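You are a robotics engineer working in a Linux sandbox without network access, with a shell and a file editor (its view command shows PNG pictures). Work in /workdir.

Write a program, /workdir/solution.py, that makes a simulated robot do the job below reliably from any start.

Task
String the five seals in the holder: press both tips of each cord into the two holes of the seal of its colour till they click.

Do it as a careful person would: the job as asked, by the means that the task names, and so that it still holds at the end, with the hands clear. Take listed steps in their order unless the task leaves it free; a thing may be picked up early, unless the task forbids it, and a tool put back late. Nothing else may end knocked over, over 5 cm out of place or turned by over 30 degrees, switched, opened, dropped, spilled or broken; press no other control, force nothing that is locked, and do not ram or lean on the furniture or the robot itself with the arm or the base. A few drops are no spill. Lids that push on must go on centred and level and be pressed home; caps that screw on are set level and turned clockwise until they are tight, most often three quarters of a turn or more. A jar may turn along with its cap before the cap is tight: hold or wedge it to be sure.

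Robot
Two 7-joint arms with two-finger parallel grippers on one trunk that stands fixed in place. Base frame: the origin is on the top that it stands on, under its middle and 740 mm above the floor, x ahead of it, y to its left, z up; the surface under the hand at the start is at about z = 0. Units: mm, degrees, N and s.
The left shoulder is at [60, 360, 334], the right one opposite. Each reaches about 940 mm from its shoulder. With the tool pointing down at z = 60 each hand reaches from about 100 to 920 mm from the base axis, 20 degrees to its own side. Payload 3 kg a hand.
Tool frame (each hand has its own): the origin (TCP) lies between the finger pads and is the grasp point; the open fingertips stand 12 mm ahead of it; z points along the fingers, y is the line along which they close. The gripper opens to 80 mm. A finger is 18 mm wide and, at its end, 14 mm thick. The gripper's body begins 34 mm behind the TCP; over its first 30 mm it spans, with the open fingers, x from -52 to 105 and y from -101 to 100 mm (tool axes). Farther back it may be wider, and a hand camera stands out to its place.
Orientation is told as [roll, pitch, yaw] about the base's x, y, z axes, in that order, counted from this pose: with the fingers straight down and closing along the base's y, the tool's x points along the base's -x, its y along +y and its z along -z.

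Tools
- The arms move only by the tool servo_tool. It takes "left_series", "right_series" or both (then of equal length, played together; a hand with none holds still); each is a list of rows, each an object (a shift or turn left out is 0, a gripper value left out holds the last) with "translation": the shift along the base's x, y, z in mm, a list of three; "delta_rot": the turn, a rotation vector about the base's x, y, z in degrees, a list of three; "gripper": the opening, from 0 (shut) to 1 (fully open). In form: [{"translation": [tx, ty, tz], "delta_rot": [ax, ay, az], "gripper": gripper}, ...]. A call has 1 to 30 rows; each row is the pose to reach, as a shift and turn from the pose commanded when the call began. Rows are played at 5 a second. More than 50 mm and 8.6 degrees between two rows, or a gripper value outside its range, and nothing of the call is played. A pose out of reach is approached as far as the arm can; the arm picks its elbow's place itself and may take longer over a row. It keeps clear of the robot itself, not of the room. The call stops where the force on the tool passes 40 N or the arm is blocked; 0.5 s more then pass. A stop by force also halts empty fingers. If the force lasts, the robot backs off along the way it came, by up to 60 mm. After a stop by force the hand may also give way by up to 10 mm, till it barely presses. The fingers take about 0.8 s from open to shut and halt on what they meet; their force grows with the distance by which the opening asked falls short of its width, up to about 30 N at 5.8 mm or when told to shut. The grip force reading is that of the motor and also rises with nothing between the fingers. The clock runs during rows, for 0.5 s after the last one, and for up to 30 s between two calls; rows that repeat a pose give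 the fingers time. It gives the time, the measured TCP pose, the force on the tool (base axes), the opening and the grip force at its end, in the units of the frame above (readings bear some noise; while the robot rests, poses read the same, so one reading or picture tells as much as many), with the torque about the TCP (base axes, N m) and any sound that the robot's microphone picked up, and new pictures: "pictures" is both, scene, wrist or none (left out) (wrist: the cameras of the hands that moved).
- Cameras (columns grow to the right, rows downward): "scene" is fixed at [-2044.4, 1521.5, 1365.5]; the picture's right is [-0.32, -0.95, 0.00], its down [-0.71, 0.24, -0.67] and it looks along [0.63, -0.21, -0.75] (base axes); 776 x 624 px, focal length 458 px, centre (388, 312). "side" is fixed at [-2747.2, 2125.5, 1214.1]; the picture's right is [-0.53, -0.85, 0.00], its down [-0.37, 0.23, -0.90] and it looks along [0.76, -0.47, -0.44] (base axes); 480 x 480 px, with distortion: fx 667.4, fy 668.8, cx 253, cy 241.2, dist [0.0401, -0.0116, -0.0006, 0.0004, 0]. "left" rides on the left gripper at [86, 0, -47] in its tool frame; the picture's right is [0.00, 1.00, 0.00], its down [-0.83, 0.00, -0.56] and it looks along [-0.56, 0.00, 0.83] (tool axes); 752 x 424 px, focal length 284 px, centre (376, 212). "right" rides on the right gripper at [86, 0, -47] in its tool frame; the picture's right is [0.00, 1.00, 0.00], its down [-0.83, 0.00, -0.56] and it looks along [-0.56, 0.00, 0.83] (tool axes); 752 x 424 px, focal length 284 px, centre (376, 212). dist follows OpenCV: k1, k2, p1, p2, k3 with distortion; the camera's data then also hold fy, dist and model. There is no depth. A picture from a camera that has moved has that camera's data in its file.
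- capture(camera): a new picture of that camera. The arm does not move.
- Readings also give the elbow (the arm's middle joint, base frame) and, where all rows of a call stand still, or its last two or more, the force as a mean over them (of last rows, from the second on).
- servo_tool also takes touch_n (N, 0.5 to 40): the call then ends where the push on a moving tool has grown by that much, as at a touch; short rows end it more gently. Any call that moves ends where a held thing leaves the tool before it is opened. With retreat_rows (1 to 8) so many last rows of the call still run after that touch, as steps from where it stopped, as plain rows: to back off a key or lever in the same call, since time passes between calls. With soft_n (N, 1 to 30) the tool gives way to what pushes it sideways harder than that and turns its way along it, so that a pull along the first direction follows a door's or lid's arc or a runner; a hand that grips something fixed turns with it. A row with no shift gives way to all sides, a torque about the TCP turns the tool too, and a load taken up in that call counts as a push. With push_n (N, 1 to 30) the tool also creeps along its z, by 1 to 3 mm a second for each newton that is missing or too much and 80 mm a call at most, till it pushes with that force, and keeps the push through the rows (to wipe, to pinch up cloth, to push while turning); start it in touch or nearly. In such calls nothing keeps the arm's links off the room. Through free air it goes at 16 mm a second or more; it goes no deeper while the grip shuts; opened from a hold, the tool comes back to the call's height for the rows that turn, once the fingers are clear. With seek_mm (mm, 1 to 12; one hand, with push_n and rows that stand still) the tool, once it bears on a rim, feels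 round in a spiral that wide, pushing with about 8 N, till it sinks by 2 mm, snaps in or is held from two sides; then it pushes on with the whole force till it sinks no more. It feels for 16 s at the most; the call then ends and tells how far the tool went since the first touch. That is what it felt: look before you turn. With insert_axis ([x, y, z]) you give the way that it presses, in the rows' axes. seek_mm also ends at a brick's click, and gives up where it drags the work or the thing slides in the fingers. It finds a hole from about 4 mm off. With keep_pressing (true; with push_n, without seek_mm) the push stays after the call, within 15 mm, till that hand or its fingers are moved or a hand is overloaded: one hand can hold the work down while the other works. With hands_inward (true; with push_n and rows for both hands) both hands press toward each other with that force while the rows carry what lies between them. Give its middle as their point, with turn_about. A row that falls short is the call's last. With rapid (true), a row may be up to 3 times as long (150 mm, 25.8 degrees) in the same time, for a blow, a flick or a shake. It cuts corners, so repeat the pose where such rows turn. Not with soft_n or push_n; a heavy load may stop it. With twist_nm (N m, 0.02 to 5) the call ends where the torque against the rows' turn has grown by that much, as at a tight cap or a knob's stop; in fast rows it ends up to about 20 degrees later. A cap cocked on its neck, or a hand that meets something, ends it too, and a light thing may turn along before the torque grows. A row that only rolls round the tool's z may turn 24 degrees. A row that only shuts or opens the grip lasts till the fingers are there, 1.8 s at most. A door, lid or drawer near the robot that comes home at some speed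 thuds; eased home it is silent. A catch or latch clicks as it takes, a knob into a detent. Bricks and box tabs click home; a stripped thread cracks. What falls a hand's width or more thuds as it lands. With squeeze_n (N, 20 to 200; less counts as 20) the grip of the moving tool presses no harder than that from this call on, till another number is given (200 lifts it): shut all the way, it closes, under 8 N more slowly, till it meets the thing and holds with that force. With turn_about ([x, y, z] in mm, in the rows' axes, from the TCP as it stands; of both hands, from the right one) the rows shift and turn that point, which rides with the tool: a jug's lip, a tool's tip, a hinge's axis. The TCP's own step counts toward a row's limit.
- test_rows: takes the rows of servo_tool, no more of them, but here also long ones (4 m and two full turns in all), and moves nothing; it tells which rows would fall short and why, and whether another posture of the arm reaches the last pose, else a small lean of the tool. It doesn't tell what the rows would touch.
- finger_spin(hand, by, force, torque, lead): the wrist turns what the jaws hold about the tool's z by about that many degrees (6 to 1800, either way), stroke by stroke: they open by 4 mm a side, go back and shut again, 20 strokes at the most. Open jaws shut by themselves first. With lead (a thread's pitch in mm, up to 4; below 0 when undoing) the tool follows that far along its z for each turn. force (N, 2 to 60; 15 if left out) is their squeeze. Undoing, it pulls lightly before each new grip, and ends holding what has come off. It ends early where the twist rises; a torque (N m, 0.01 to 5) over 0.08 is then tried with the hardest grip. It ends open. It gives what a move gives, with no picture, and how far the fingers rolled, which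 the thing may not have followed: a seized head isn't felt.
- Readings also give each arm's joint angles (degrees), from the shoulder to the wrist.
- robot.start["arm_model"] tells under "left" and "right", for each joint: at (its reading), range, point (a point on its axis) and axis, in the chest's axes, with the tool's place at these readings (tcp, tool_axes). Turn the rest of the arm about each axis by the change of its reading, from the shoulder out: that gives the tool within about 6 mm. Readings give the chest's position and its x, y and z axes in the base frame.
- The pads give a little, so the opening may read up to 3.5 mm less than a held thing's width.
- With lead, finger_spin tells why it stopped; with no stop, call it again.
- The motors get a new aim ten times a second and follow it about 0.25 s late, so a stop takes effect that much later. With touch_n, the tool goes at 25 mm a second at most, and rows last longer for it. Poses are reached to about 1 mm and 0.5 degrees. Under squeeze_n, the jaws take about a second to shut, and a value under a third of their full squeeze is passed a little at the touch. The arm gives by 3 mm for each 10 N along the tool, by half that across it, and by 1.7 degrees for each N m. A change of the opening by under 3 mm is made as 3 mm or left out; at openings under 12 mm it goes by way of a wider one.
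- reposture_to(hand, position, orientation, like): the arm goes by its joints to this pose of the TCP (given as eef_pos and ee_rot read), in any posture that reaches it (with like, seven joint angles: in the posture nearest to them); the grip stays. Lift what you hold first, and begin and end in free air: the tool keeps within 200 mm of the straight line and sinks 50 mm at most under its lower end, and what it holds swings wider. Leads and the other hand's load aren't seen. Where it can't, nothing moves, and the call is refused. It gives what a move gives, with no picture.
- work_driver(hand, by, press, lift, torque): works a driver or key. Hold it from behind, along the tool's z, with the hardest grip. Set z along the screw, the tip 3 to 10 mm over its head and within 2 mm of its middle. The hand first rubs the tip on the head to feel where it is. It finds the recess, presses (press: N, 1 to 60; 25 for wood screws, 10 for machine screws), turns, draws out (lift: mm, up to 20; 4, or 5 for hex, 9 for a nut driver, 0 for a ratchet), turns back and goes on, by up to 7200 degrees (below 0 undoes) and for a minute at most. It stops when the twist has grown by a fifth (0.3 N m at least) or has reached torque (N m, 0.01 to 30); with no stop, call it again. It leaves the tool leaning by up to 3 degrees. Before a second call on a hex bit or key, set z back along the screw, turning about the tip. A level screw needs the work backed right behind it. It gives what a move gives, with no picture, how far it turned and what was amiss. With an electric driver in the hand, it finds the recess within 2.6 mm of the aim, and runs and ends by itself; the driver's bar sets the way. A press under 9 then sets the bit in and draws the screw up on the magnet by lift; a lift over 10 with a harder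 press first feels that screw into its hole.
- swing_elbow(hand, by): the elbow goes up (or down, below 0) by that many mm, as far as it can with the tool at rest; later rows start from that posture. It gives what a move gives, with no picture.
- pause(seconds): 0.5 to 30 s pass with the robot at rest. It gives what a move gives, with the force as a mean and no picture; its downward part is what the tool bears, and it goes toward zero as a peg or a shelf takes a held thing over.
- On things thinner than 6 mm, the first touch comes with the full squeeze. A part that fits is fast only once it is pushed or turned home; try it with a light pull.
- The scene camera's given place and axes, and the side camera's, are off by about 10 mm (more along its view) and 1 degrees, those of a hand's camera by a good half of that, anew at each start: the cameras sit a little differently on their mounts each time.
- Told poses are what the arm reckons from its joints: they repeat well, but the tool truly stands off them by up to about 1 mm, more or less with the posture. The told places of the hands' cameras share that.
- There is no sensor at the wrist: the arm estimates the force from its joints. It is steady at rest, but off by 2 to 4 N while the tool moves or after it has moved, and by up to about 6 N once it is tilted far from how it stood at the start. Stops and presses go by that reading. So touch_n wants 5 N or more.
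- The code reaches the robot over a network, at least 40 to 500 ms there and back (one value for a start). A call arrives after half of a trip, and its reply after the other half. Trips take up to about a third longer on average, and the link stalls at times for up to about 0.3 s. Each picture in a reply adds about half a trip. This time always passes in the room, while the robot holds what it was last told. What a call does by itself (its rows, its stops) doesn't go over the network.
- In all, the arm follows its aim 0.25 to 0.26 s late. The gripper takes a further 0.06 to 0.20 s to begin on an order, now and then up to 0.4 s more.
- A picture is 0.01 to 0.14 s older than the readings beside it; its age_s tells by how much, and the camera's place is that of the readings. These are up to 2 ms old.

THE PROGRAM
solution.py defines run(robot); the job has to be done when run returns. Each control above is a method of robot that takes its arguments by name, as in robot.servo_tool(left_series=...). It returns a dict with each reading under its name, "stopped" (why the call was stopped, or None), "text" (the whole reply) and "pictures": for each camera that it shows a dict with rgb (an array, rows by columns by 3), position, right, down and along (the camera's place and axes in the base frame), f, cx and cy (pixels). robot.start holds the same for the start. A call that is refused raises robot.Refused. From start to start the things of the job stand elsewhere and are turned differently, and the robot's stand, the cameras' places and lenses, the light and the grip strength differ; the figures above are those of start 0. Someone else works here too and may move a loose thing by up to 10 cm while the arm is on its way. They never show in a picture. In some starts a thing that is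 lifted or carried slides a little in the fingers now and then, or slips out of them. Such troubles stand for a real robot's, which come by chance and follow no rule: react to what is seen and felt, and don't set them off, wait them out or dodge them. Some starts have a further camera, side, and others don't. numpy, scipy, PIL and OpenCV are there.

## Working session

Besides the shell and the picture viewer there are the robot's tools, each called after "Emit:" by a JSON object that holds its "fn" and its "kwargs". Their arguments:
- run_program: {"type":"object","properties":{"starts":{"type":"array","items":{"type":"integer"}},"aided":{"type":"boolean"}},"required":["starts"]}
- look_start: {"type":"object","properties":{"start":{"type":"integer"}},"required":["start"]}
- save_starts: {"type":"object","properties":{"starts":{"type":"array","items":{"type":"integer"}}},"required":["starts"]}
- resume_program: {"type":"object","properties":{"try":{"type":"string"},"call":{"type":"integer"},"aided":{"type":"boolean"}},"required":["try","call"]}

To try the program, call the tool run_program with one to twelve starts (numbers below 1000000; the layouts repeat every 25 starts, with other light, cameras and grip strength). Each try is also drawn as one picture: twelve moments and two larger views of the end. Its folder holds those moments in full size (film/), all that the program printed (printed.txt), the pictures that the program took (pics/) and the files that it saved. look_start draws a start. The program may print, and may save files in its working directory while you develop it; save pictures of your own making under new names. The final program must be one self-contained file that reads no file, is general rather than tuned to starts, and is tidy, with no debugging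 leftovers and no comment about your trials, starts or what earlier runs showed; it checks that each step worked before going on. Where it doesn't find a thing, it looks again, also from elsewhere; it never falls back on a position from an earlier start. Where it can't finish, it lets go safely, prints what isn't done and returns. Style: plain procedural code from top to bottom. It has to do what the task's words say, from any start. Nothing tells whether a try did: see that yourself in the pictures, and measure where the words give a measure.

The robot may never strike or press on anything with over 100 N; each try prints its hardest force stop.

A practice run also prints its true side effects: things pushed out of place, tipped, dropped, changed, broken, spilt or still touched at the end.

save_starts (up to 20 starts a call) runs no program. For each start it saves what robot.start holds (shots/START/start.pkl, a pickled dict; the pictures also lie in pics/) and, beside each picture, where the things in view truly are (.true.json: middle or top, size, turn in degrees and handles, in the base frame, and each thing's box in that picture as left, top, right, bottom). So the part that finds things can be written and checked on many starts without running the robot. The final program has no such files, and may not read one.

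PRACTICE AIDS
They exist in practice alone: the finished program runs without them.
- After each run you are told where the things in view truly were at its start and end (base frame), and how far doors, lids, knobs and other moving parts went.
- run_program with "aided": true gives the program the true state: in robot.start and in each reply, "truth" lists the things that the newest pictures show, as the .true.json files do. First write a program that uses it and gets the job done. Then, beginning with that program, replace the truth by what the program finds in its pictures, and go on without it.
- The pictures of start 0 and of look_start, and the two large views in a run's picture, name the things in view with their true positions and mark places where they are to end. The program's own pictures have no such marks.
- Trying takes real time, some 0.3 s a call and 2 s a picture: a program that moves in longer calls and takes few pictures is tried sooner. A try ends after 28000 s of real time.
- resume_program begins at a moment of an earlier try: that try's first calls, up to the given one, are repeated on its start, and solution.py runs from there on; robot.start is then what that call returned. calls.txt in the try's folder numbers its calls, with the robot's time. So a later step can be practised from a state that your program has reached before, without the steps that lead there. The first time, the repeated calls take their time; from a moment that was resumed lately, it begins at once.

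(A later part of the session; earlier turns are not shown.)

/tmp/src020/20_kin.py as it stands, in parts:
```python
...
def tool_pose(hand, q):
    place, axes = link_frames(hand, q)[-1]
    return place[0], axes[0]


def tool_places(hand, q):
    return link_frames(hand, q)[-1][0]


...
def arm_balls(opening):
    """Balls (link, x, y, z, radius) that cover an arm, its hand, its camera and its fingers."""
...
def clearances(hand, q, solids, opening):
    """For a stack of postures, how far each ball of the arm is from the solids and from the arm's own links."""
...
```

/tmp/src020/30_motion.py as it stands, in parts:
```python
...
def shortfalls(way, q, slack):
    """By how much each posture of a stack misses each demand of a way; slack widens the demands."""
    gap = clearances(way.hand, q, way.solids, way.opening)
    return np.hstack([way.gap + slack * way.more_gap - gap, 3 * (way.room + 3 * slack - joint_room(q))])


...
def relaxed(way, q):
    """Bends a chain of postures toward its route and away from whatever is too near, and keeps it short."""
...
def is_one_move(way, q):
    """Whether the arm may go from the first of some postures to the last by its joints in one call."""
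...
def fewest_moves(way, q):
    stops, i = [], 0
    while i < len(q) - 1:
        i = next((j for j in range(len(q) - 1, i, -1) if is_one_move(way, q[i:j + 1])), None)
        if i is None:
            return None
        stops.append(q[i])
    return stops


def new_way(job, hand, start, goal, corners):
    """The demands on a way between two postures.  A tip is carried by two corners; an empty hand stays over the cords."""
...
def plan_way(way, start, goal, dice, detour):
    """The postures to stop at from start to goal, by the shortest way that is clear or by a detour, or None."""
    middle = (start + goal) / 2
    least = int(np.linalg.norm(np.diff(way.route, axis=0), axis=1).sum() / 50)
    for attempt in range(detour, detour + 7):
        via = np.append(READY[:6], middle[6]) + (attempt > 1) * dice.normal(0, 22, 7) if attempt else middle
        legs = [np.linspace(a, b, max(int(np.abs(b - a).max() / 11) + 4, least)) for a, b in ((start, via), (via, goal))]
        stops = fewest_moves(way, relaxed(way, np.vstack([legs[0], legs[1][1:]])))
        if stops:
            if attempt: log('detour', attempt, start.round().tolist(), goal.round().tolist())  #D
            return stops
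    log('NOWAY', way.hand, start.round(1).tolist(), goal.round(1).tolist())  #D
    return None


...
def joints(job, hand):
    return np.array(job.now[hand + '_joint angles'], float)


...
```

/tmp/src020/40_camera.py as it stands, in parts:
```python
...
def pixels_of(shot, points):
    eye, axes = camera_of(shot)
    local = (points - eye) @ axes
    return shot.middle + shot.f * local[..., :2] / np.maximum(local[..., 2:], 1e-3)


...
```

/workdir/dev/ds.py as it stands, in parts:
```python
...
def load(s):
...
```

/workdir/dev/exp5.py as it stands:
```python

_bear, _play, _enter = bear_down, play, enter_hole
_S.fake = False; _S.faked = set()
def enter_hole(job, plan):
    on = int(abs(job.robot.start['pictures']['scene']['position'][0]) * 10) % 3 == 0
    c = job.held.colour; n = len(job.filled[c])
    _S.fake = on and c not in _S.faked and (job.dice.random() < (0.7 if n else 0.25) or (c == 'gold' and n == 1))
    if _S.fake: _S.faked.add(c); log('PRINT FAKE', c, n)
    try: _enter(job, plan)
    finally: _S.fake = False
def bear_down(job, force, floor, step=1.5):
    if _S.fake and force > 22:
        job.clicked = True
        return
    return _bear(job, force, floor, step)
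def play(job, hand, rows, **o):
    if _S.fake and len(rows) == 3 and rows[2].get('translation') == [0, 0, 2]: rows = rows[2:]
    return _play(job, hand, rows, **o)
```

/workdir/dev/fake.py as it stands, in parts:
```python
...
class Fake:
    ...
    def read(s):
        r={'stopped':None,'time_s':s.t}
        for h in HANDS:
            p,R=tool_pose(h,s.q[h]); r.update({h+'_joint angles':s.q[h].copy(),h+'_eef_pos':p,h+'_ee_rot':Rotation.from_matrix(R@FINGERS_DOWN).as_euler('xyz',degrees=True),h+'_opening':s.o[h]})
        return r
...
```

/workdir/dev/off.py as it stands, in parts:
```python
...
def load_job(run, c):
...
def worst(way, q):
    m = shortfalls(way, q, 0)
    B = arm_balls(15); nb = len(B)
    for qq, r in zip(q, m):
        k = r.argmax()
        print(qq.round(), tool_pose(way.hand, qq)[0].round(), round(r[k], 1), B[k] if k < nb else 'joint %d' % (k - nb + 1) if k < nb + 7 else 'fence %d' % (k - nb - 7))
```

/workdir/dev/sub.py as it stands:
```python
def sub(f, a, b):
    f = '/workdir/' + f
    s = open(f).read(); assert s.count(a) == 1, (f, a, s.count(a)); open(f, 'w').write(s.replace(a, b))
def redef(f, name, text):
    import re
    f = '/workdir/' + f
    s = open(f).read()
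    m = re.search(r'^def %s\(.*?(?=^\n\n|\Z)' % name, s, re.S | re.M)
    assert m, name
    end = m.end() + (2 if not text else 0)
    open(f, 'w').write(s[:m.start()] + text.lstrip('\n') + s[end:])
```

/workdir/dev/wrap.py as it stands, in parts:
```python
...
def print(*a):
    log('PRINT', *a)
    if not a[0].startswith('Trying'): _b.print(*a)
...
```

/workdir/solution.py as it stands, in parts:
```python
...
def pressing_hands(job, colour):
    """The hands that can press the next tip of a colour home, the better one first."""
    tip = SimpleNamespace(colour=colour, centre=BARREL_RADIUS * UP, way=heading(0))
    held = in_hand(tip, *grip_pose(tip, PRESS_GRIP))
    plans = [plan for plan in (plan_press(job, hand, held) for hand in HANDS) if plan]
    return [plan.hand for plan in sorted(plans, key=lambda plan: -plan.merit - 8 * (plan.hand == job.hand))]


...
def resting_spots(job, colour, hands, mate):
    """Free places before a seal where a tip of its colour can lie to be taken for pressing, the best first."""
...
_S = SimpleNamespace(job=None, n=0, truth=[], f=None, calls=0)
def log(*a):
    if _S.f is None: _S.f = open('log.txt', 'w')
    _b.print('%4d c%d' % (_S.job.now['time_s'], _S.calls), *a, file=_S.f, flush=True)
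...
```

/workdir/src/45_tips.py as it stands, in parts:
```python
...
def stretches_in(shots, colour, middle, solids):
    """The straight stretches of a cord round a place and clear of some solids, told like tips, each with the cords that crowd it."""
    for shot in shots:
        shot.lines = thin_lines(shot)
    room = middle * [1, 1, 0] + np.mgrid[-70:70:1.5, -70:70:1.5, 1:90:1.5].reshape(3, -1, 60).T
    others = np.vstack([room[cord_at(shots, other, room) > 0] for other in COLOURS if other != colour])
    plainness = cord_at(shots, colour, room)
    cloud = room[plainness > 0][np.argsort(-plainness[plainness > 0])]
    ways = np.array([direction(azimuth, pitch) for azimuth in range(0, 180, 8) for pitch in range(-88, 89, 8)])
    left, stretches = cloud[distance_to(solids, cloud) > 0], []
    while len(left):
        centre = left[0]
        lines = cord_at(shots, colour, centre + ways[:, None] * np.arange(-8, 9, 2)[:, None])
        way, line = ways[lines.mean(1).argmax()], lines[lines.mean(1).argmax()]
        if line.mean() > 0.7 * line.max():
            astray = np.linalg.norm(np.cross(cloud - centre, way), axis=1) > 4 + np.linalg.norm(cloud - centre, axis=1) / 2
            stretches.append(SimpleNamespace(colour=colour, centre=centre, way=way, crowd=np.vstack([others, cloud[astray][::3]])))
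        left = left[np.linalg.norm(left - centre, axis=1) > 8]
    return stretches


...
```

View /tmp/v.png

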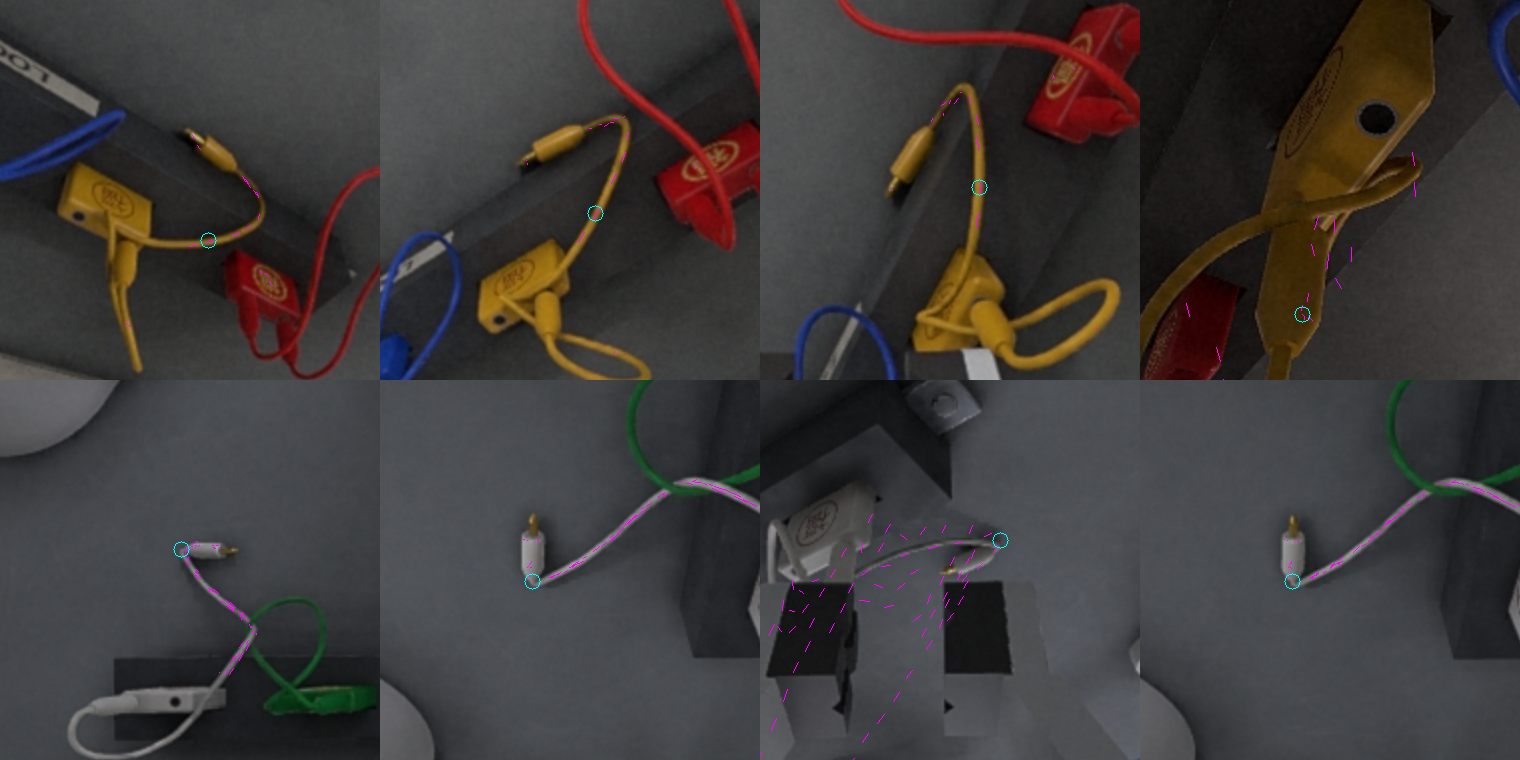

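```bash
cd /workdir && cat > /tmp/e4.py <<'EOF'
exec(open('/workdir/dev/sub.py').read())
sub('src/45_tips.py', '''        left = left[np.linalg.norm(left - centre, axis=1) > 8]
''', '''        in_line = sum(np.linalg.norm(pixels_of(shot, left) - pixels_of(shot, centre), axis=1) < 7 for shot in shots)
        left = left[(np.linalg.norm(left - centre, axis=1) > 8) & (in_line < 2)]
''')
EOF
python3 /tmp/e4.py; python3 /tmp/a2.py | grep "stretches\|pinch"; awk '{c=substr($2,2)+0} c>=680 && c<=830' runs/020_start8/log.txt | grep -v "view failed\|open\|watch" | cut -c1-190 | awk '!(/c783/ && n++>4)' | head -40; awk '{c=substr($2,2)+0} (c>=455 && c<=467) || (c>=528 && c<=556) || (c>=630 && c<=640)' runs/020_start19/log.txt | grep -v "view failed\|open\|watch" | cut -c1-170 | head -30
```

```text
stretches 4 [([246.0, 164.0, 6.0], 0.9), ([242.0, 159.0, 16.0], 1.8), ([245.0, 170.0, 14.0], 2.2), ([240.0, 134.0, 13.0], 3.1), ([248.0, 171.0, 26.0], 3.8), ([251.0, 166.0, 34.0], 4.7), ([252.0, 160.0, 43.0], 5.9), ([272.0, 192.0, 28.0], 6.3)]
pinch right [257. 150.  49.] [-0.2  0.7 -0.6] (0, 180, 0) 8.9
stretches 4 [([188.0, -256.0, 1.0], 0.7), ([198.0, -249.0, 4.0], 1.6), ([186.0, -240.0, 13.0], 2.1), ([204.0, -243.0, 7.0], 2.5), ([216.0, -235.0, 1.0], 3.6), ([212.0, -234.0, 10.0], 3.8), ([219.0, -223.0, 14.0], 5.3), ([191.0, -219.0, 26.0], 5.3)]
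pinch left [ 187.7 -256.2    1. ] [0.2 0.5 0.8] (0, 0, 0) 6.0
 992 c684 fit [ 139.9 -165.8    3.9] 30 -1 T-me [1.1 0.8 0.1] yaw -59.0 tilt 90
 998 c688 gripped 1.7 [ 0.2 -0.2  1.8] 6.7 
 999 c689 lay [131.4  50.1   4. ] -180 0.5 True False
1003 c692 STOPPED reposture_to stopped (left hand): the held thing left the tool; the commanded pose is now the measured 
1006 c692 PRINT Trying again: the arm was stopped on its way.
1013 c698 survey 0 bl(159,34,-170)(152,-141,-100)
1013 c698 STEP blue move left [ 152.3 -141.9    4. ] (0, 180, 0) 1.8
1013 c698 views [-41.  -28.7   0. ] [0. 0. 0.] [92.4 42.5] 21
1023 c705 fit [ 151.9 -141.3    3.4] -101 3 T-me [0.1 0.3 0.6] yaw 170.0 tilt 90
1030 c709 gripped 1.4 [-0.   0.4  1.2] 6.7 
1031 c710 lay [131.5   0.1   4. ] -180 0.6 True False
1053 c725 survey 0 bl(130,7,180)(180,-132,119)
1053 c725 STEP blue move left [ 180.6 -132.2    4. ] (0, 0, 25) 6.3
1057 c726 views [28.7 41.   0. ] [0. 0. 0.] [62.6 50.3] 20
1065 c733 fit [ 181.9 -134.1    3.7] 123 -1 T-me [-0.9  1.1  0.3] yaw -147.0 tilt 90
1071 c737 gripped 0.5 [ 0.2 -0.4  0.6] 6.7 
1073 c738 lay [105.4  60.1   4. ] -180 1.2 False False
1073 c738 NOWAY left [45.5, 27.2, 27.0, 133.1, -28.9, 25.1, 64.5] [95.2, 22.7, -27.8, 141.2, -150.0, -21.1, -139.0]
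1073 c738 PRINT Trying again: the arm finds no way to its next posture.
1073 c738 lay [118.4  90.1   4. ] -180 1.0 False False
1078 c739 REFUSED reposture_to it found no way there; nothing left [58.0, 11.0, 8.0, 149.0, -64.0, 10.0, -4.0] [76.0, 9.0, -20.0, 155.0, -101.0, -9.0, -79.0]
1082 c741 REFUSED reposture_to it found no way there; nothing left [73.0, 9.0, -17.0, 155.0, -101.0, -8.0, -79.0] [92.0, 15.0, -36.0, 151.0, -132.0, -20.0, -141.0]
1108 c757 survey 0 bl(116,99,180)(127,13,180)
1108 c757 STEP blue move left [127.  13.   4.] (-15, 180, -25) 7.7
1110 c758 views [21.1 45.3  0. ] [0. 0. 0.] [88.8 76.7] 21
1121 c765 fit [135.9  12.7   3.8] 1 2 T-me [-5.9  0.3  0.2] yaw -90.0 tilt 90
1139 c772 gripped 2.4 [ 0.6 -0.4  2.2] 7.4 
1141 c773 lay [105.4  60.1   4. ] -180 3.2 False False
1157 c783 NOWAY left [105.7, 24.5, -40.7, 143.5, -136.6, -23.3, -153.0] [121.5, -4.2, -73.5, 132.5, 21.9, 73.4, 38.0]
1157 c783 NOWAY left [105.7, 24.5, -40.7, 143.5, -136.6, -23.3, -153.0] [93.6, -14.7, -39.1, 139.0, 13.3, 67.8, 50.0]
1157 c783 NOWAY left [105.7, 24.5, -40.7, 143.5, -136.6, -23.3, -153.0] [88.4, -23.9, -25.9, 143.6, 6.6, 66.0, 62.0]
1157 c783 NOWAY left [105.7, 24.5, -40.7, 143.5, -136.6, -23.3, -153.0] [71.7, 22.9, -38.8, 108.6, 33.1, 91.7, 20.0]
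1157 c783 NOWAY left [105.7, 24.5, -40.7, 143.5, -136.6, -23.3, -153.0] [90.0, 12.1, -51.9, 117.8, 28.0, 83.4, 26.0]
1182 c784 views [-70.5 -25.7   0. ] [-23.5  -8.6   0. ] [58.7 32.9] 20
1182 c784 NOWAY left [105.6, 24.6, -40.7, 143.5, -136.5, -23.2, -153.0] [60.8, 4.1, 11.0, 165.4, -62.9, 23.5, -27.3]
1182 c784 other views
1182 c784 NOWAY left [105.6, 24.6, -40.7, 143.5, -136.5, -23.2, -153.0] [8.2, -31.7, 66.6, 169.8, 53.6, 36.8, 59.0]
1189 c786 REFUSED reposture_to it found no way there; nothing left [126.0, -42.0, -69.0, 161.0, -87.0, 50.0, -194.0] [135.0, -65.0, -79.0, 165.0, -76.0, 76.0, -205.0]
1190 c787 REFUSED reposture_to it found no way there; nothing left [129.0, -49.0, -72.0, 163.0, -80.0, 59.0, -200.0] [135.0, -65.0, -79.0, 165.0, -76.0, 76.0, -205.0]
1192 c788 REFUSED reposture_to it found no way there; nothing left [131.0, -54.0, -74.0, 164.0, -76.0, 64.0, -203.0] [135.0, -65.0, -79.0, 165.0, -76.0, 76.0, -205.0]
 567 c457 gripped 2.3 [0.  0.5 1.8] 6.4 
 568 c458 lay [132.  50.   4.] 180 2.5 False True
 578 c466 STOPPED servo_tool stopped in row 6 (left hand): the arm was blocked (arm near the robot's body); the command
 653 c532 fit [182.8 -72.8   4.7] -33 3 T-me [ 0.2 -0.2 -0.7] yaw 59.0 tilt 90
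 663 c536 gripped 1.7 [ 0.5 -0.5  1.8] 13.6 
 663 c536 PRINT Trying again: the fingers missed the blue tip.
 671 c543 survey 0 bl(179,-75,-19)
 671 c543 STEP blue move left [179.8 -75.    4. ] (40, 0, 25) 11.5
 673 c544 views [  6.5 -74.7   0. ] [0. 0. 0.] [46.1 15.4] 27
 680 c550 fit [180.2 -75.3   5.3] -15 -3 T-me [ 0.8 -0.7 -1.3] yaw 76.0 tilt 90
 685 c554 STOPPED servo_tool stopped in row 1 (left hand): the force on the tool passed its limit at 40 N (the readings
 686 c554 gripped 1.0 [ 0.3 -0.2  1.1] 6.7 
 687 c555 lay [132.1  79.8   4. ] 180 2.9 True False
 772 c633 fit [126.2  57.5   4.5] 173 2 T-me [-1.2  0.5 -0.5] yaw 83.0 tilt 90
 777 c637 gripped 0.7 [0.2 0.  0.7] 6.4 
 778 c638 lay [132.  110.1   4. ] 180 1.2 False False
 778 c638 REFUSED reposture_to it found no way there; nothing left [15.0, 11.0, 48.0, 166.0, -53.0, 10.0, -72.0] [-26.0, 20.0, 74.0, 168.0, -77.0, 18.0, -61.0]
 778 c638 REFUSED reposture_to it found no way there; nothing left [15.0, 11.0, 48.0, 166.0, -53.0, 10.0, -72.0] [-6.0, 16.0, 61.0, 167.0, -65.0, 14.0, -66.0]
 778 c638 detour 1 [15.0, 11.0, 48.0, 166.0, -53.0, 10.0, -72.0] [-32.0, 27.0, 74.0, 168.0, -83.0, 26.0, -58.0]
 778 c638 REFUSED reposture_to it found no way there; nothing left [15.0, 11.0, 48.0, 166.0, -53.0, 10.0, -72.0] [-2.0, 1.0, 74.0, 167.0, -63.0, 26.0, -61.0]
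 778 c638 REFUSED reposture_to it found no way there; nothing left [15.0, 11.0, 48.0, 166.0, -53.0, 10.0, -72.0] [6.0, 6.0, 61.0, 167.0, -58.0, 18.0, -66.0]
 778 c638 detour 2 [15.0, 11.0, 48.0, 166.0, -53.0, 10.0, -72.0] [-32.0, 27.0, 74.0, 168.0, -83.0, 26.0, -58.0]
 781 c639 REFUSED reposture_to it found no way there; nothing left [21.0, -2.0, 59.0, 164.0, -37.0, 37.0, -69.0] [-13.0, 14.0, 76.0, 166.0, -67.0, 33.0, -61.0]
 781 c639 REFUSED reposture_to it found no way there; nothing left [21.0, -2.0, 59.0, 164.0, -37.0, 37.0, -69.0] [4.0, 6.0, 68.0, 165.0, -52.0, 35.0, -65.0]
 781 c639 detour 3 [21.0, -2.0, 59.0, 164.0, -37.0, 37.0, -69.0] [-32.0, 27.0, 74.0, 168.0, -83.0, 26.0, -58.0]
 781 c639 REFUSED reposture_to it found no way there; nothing left [21.0, -2.0, 59.0, 164.0, -37.0, 37.0, -69.0] [-2.0, 1.0, 75.0, 166.0, -59.0, 29.0, -63.0]
 781 c639 REFUSED reposture_to it found no way there; nothing left [21.0, -2.0, 59.0, 164.0, -37.0, 37.0, -69.0] [9.0, -1.0, 67.0, 165.0, -48.0, 33.0, -66.0]
 781 c639 PRINT Trying again: the arm finds no way to its next posture.
 781 c639 lay [132.  110.1   4. ] 180 3.2 False False
 785 c640 REFUSED reposture_to it found no way there; nothing left [37.0, -2.0, 23.0, 169.0, -91.0, 9.0, -22.0] [77.0, 9.0, -26.0, 158.0, -130.0, -11.0, 11.0]
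```

```bash
cd /workdir && awk '{c=substr($2,2)+0} c>=789 && c<=845' runs/020_start8/log.txt | grep -v "view failed\|open\|watch\|REFUSED" | cut -c1-150 | head -24; cat > /tmp/a4.py <<'EOF'
exec(open('/workdir/dev/off.py').read())
job = load_job('020_start8', 783)
q = joints(job, 'left'); goal = np.array([93.6, -14.7, -39.1, 139.0, 13.3, 67.8, 50.0])
way = new_way(job, 'left', q, goal, None)
print(q, tool_pose('left', q)[0], way.opening)
g = clearances('left', q[None], way.solids, way.opening)[0]; B = arm_balls(40)
print([(B[k].tolist(), round(g[k], 1)) for k in np.argsort(g)[:6]])
r = relaxed(way, np.linspace(q, goal, 26)); worst(way, r[:12])
EOF
python3 /tmp/a4.py; grep -c NOWAY runs/019_*/log.txt runs/020_*/log.txt | grep -v ":0"
```

```text
1194 c790 detour 3 [132.0, -57.0, -76.0, 165.0, -74.0, 68.0, -206.0] [135.0, -65.0, -79.0, 165.0, -76.0, 76.0, -205.0]
1207 c798 detour 1 [136.0, -58.0, -78.0, 163.0, -72.0, 72.0, -80.0] [123.0, -65.0, -84.0, 167.0, -78.0, 67.0, 74.0]
1212 c799 detour 2 [118.0, -53.0, -73.0, 165.0, -66.0, 62.0, 34.0] [123.0, -65.0, -84.0, 167.0, -78.0, 67.0, 74.0]
1212 c799 detour 3 [118.0, -53.0, -73.0, 165.0, -66.0, 62.0, 34.0] [123.0, -65.0, -84.0, 167.0, -78.0, 67.0, 74.0]
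1236 c812 STOPPED servo_tool stopped in row 1 (left hand): the force on the tool passed its limit at 40 N (the readings
1237 c812 gripped -0.1 [-1.2 -0.2  0.6] 0.0  1.9:1 1.7:3 1.7:4
1239 c813 lay [105.5 139.8   4. ] -180 1.4 True False
1248 c818 detour 1 [118.0, -24.0, -20.0, 164.0, 100.0, -20.0, -170.0] [158.0, 41.0, -37.0, 154.0, 149.0, -18.0, -205.0]
1258 c823 detour 2 [127.0, -14.0, -25.0, 164.0, 111.0, -24.0, -200.0] [158.0, 41.0, -37.0, 154.0, 149.0, -18.0, -205.0]
1269 c829 PRINT Trying again: the arm finds no way to its next posture.
1280 c835 survey 0 re(131,231,150)(168,122,140)
1280 c835 STEP red move right [168.7 122.9   4. ] (20, 0, 0) 4.1
1286 c837 views [ 38.3 -32.1  30. ] [0. 0. 0.] [102.1  17.2] 20
1295 c844 fit [168.6 122.9   5.1] 143 -4 T-me [ 0.4  0.1 -1.1] yaw -128.0 tilt 90
[ 105.7   24.5  -40.7  143.5 -136.6  -23.3 -153. ] [141.3  59.6  59.7] 40.5
[([6.0, 91.0, 0.0, -59.0, 22.0], 16.1), ([6.0, 65.0, 0.0, -78.0, 12.0], 37.8), ([6.0, 0.0, 27.0, 2.0, 12.0], 45.7), ([6.0, 0.0, -27.0, 2.0, 12.0], 45.8), ([6.0, 45.0, 0.0, -85.0, 12.0], 48.1), ([6.0, 0.0, -55.0, -52.0, 22.0], 48.3)]
[ 106.   24.  -41.  144. -137.  -23. -153.] [141.  60.  60.] -2.1 [  6.  91.   0. -59.  22.]
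[ 104.   20.  -42.  146. -132.  -23. -146.] [142.  47.  79.] -3.2 [  6.  91.   0. -59.  22.]
[ 104.   18.  -42.  145. -126.  -19. -138.] [156.  16.  87.] -13.1 [  6.  91.   0. -59.  22.]
[ 103.   16.  -42.  144. -120.  -15. -129.] [172. -13.  98.] -20.3 [  6.   0.  83. -52.  22.]
[ 103.   14.  -42.  144. -114.  -11. -121.] [189. -38. 111.] -15.7 [  6.   0.  83. -52.  22.]
[ 102.   13.  -42.  144. -108.   -7. -113.] [203. -58. 122.] -24.4 [  6.   0.  83. -52.  22.]
[ 102.   12.  -42.  144. -102.   -3. -105.] [217. -72. 132.] -38.2 [  6.   0. -83. -85.  22.]
[102.  10. -41. 144. -96.   0. -97.] [233. -81. 141.] -38.1 [  6.   0. -83. -85.  22.]
[101.   9. -41. 144. -90.   4. -89.] [249. -88. 150.] -38.1 [  6.   0. -83. -85.  22.]
[101.   8. -41. 144. -84.   8. -80.] [265. -91. 160.] -38.9 [  6.   0. -83. -85.  22.]
[101.   7. -40. 144. -77.  12. -72.] [280. -92. 169.] -40.9 [  6.   0. -83. -85.  22.]
[101.   5. -40. 144. -71.  16. -64.] [294. -89. 178.] -44.0 [  6.   0. -83. -85.  22.]
runs/019_start214/log.txt:1
runs/020_start8/log.txt:13
```

```bash
cd /workdir && cat >> /tmp/a4.py <<'EOF'
print([(i, round(shortfalls(way, np.linspace(r[i], r[i + 1], 9), 0).max(), 1), is_one_move(way, r[i:i + 2])) for i in range(4)])
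_f = fewest_moves
def fewest_moves(way, q):
    m = [shortfalls(way, np.linspace(q[i], q[i + 1], 9), 0).max() for i in range(len(q) - 1)]
    print(len(q), np.argmax(m), round(max(m), 1), tool_places('left', q[:3]).round().tolist()); return _f(way, q)
plan_way(way, q, goal, job.dice, 0)
EOF
python3 /tmp/a4.py | tail -10
```

```text
[101.   5. -40. 144. -71.  16. -64.] [294. -89. 178.] -44.0 [  6.   0. -83. -85.  22.]
[(0, 1.9, False), (1, -2.8, True), (2, -13.1, True), (3, -13.2, True)]
25 0 3.9 [[141.0, 60.0, 60.0], [146.0, 42.0, 79.0], [162.0, 5.0, 88.0]]
28 0 3.9 [[141.0, 60.0, 60.0], [145.0, 44.0, 78.0], [161.0, 9.0, 85.0]]
28 0 2.7 [[141.0, 60.0, 60.0], [143.0, 42.0, 80.0], [157.0, 9.0, 89.0]]
27 0 6.7 [[141.0, 60.0, 60.0], [148.0, -16.0, 104.0], [167.0, -47.0, 109.0]]
30 0 3.6 [[141.0, 60.0, 60.0], [147.0, 41.0, 79.0], [161.0, -0.0, 86.0]]
26 0 4.8 [[141.0, 60.0, 60.0], [146.0, 35.0, 82.0], [177.0, 2.0, 90.0]]
28 0 4.4 [[141.0, 60.0, 60.0], [147.0, 37.0, 81.0], [162.0, -3.0, 92.0]]
NOWAY left [105.7, 24.5, -40.7, 143.5, -136.6, -23.3, -153.0] [93.6, -14.7, -39.1, 139.0, 13.3, 67.8, 50.0]
```

```bash
cd /workdir && cat > /tmp/e5.py <<'EOF'
exec(open('/workdir/dev/sub.py').read())
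sub('src/30_motion.py', '''            return stops
    log('NOWAY\'''', '''            return stops
        way.gap = np.minimum(way.gap, 0.88 * way.gap)
    log('NOWAY\'''')
EOF
python3 /tmp/e5.py; python3 /tmp/a4.py | tail -5 | cut -c1-80; cat > dev/exp6.py <<'EOF'

_plan_step = plan_step
def plan_step(job, colour):
    step = _plan_step(job, colour)
    on = int(abs(job.robot.start['pictures']['scene']['position'][0]) * 10) % 3 == 1
    if on and step and (job.filled[colour] and colour not in _S.pulled or sum(job.pulls.values()) == 0):
        spots = list(islice(resting_spots(job, colour, pressing_hands(job, colour), None), 14))
        if job.filled[colour]: _S.pulled.add(colour)
        return SimpleNamespace(colour=colour, pick=None, spots=spots, whole=True, draped=False, trouble=0, cost=step.cost)
    return step
_S.pulled = set()
def watch(*a): pass
EOF
python3 - <<'EOF'
import pickle, glob
H = {0: [], 1: [], 2: []}
for f in glob.glob('/workdir/shots/*/start.pkl'):
    H[int(abs(pickle.load(open(f, 'rb'))['pictures']['scene']['position'][0]) * 10) % 3].append(int(f.split('/')[3]))
print({k: sorted(v) for k, v in H.items()})
EOF
dev/build.sh dev/exp5.py dev/exp6.py; python3 -m pyflakes solution.py 2>/dev/null | head; python3 -c "import solution"; grep -n "\.bare\|step\.pick\.tip" src/*.py | cut -c1-140
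```

```text
27 0 3.1 [[141.0, 60.0, 60.0], [142.0, 12.0, 85.0], [161.0, -25.0, 90.0]]
30 0 2.8 [[141.0, 60.0, 60.0], [145.0, 21.0, 79.0], [157.0, -14.0, 84.0]]
26 0 3.0 [[141.0, 60.0, 60.0], [149.0, 21.0, 79.0], [176.0, -9.0, 86.0]]
28 0 2.2 [[141.0, 60.0, 60.0], [142.0, 23.0, 77.0], [156.0, -12.0, 87.0]]
NOWAY left [105.7, 24.5, -40.7, 143.5, -136.6, -23.3, -153.0] [93.6, -14.7, -39.
{0: [1, 11, 14, 15, 18, 20, 21], 1: [2, 3, 4, 5, 6, 7, 8, 10, 12, 13, 16, 19, 22], 2: [0, 9, 17, 23, 24]}
1906 solution.py
src/60_plan.py:27:    elif grip.bare:
src/60_plan.py:42:    if grip.bare:
src/70_act.py:51:    if for_pressing or plan.grip.bare:
src/70_act.py:61:    if not plan.grip.bare and not BARREL_RADIUS < job.now[hand + '_opening'] < 2 * BARREL_RADIUS + 3:
src/70_act.py:70:    if job.now[job.hand + '_opening'] < BARREL_RADIUS and not job.held.grip.bare:
src/70_act.py:133:    if plan.grip.bare: look(job, hand)  #D
src/70_act.py:180:    if not held.grip.bare:
src/80_run.py:32:    attempts = [(step.pick.tip.centre, step.pick.grip)] if step.pick else []
src/80_run.py:90:            log('STEP', current, 'pull' if not step.pick else 'move' if step.spots else 'press', *([step.pick.hand, step.pi
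```

```bash
cd /workdir && cat > /tmp/e5.py <<'EOF'
exec(open('/workdir/dev/sub.py').read())
sub('src/30_motion.py', '''        way.gap = np.minimum(way.gap, 0.88 * way.gap)
''', '')
sub('src/30_motion.py', '''        stops = fewest_moves(way, relaxed(''', '''        lenient = SimpleNamespace(**dict(vars(way), gap=np.minimum(way.gap, way.gap * max(1 - 0.2 * (attempt - detour), 0.5))))
        stops = fewest_moves(lenient, relaxed(''')
EOF
python3 /tmp/e5.py; python3 /tmp/a4.py | tail -4 | cut -c1-80; dev/build.sh dev/exp5.py dev/exp6.py; python3 -c "import solution"
```

```text
25 0 3.9 [[141.0, 60.0, 60.0], [146.0, 42.0, 79.0], [162.0, 5.0, 88.0]]
28 0 1.1 [[141.0, 60.0, 60.0], [145.0, 44.0, 78.0], [161.0, 9.0, 85.0]]
28 0 -2.9 [[141.0, 60.0, 60.0], [143.0, 42.0, 80.0], [157.0, 9.0, 89.0]]
detour 2 [106.0, 24.0, -41.0, 144.0, -137.0, -23.0, -153.0] [94.0, -15.0, -39.0,
1906 solution.py
```

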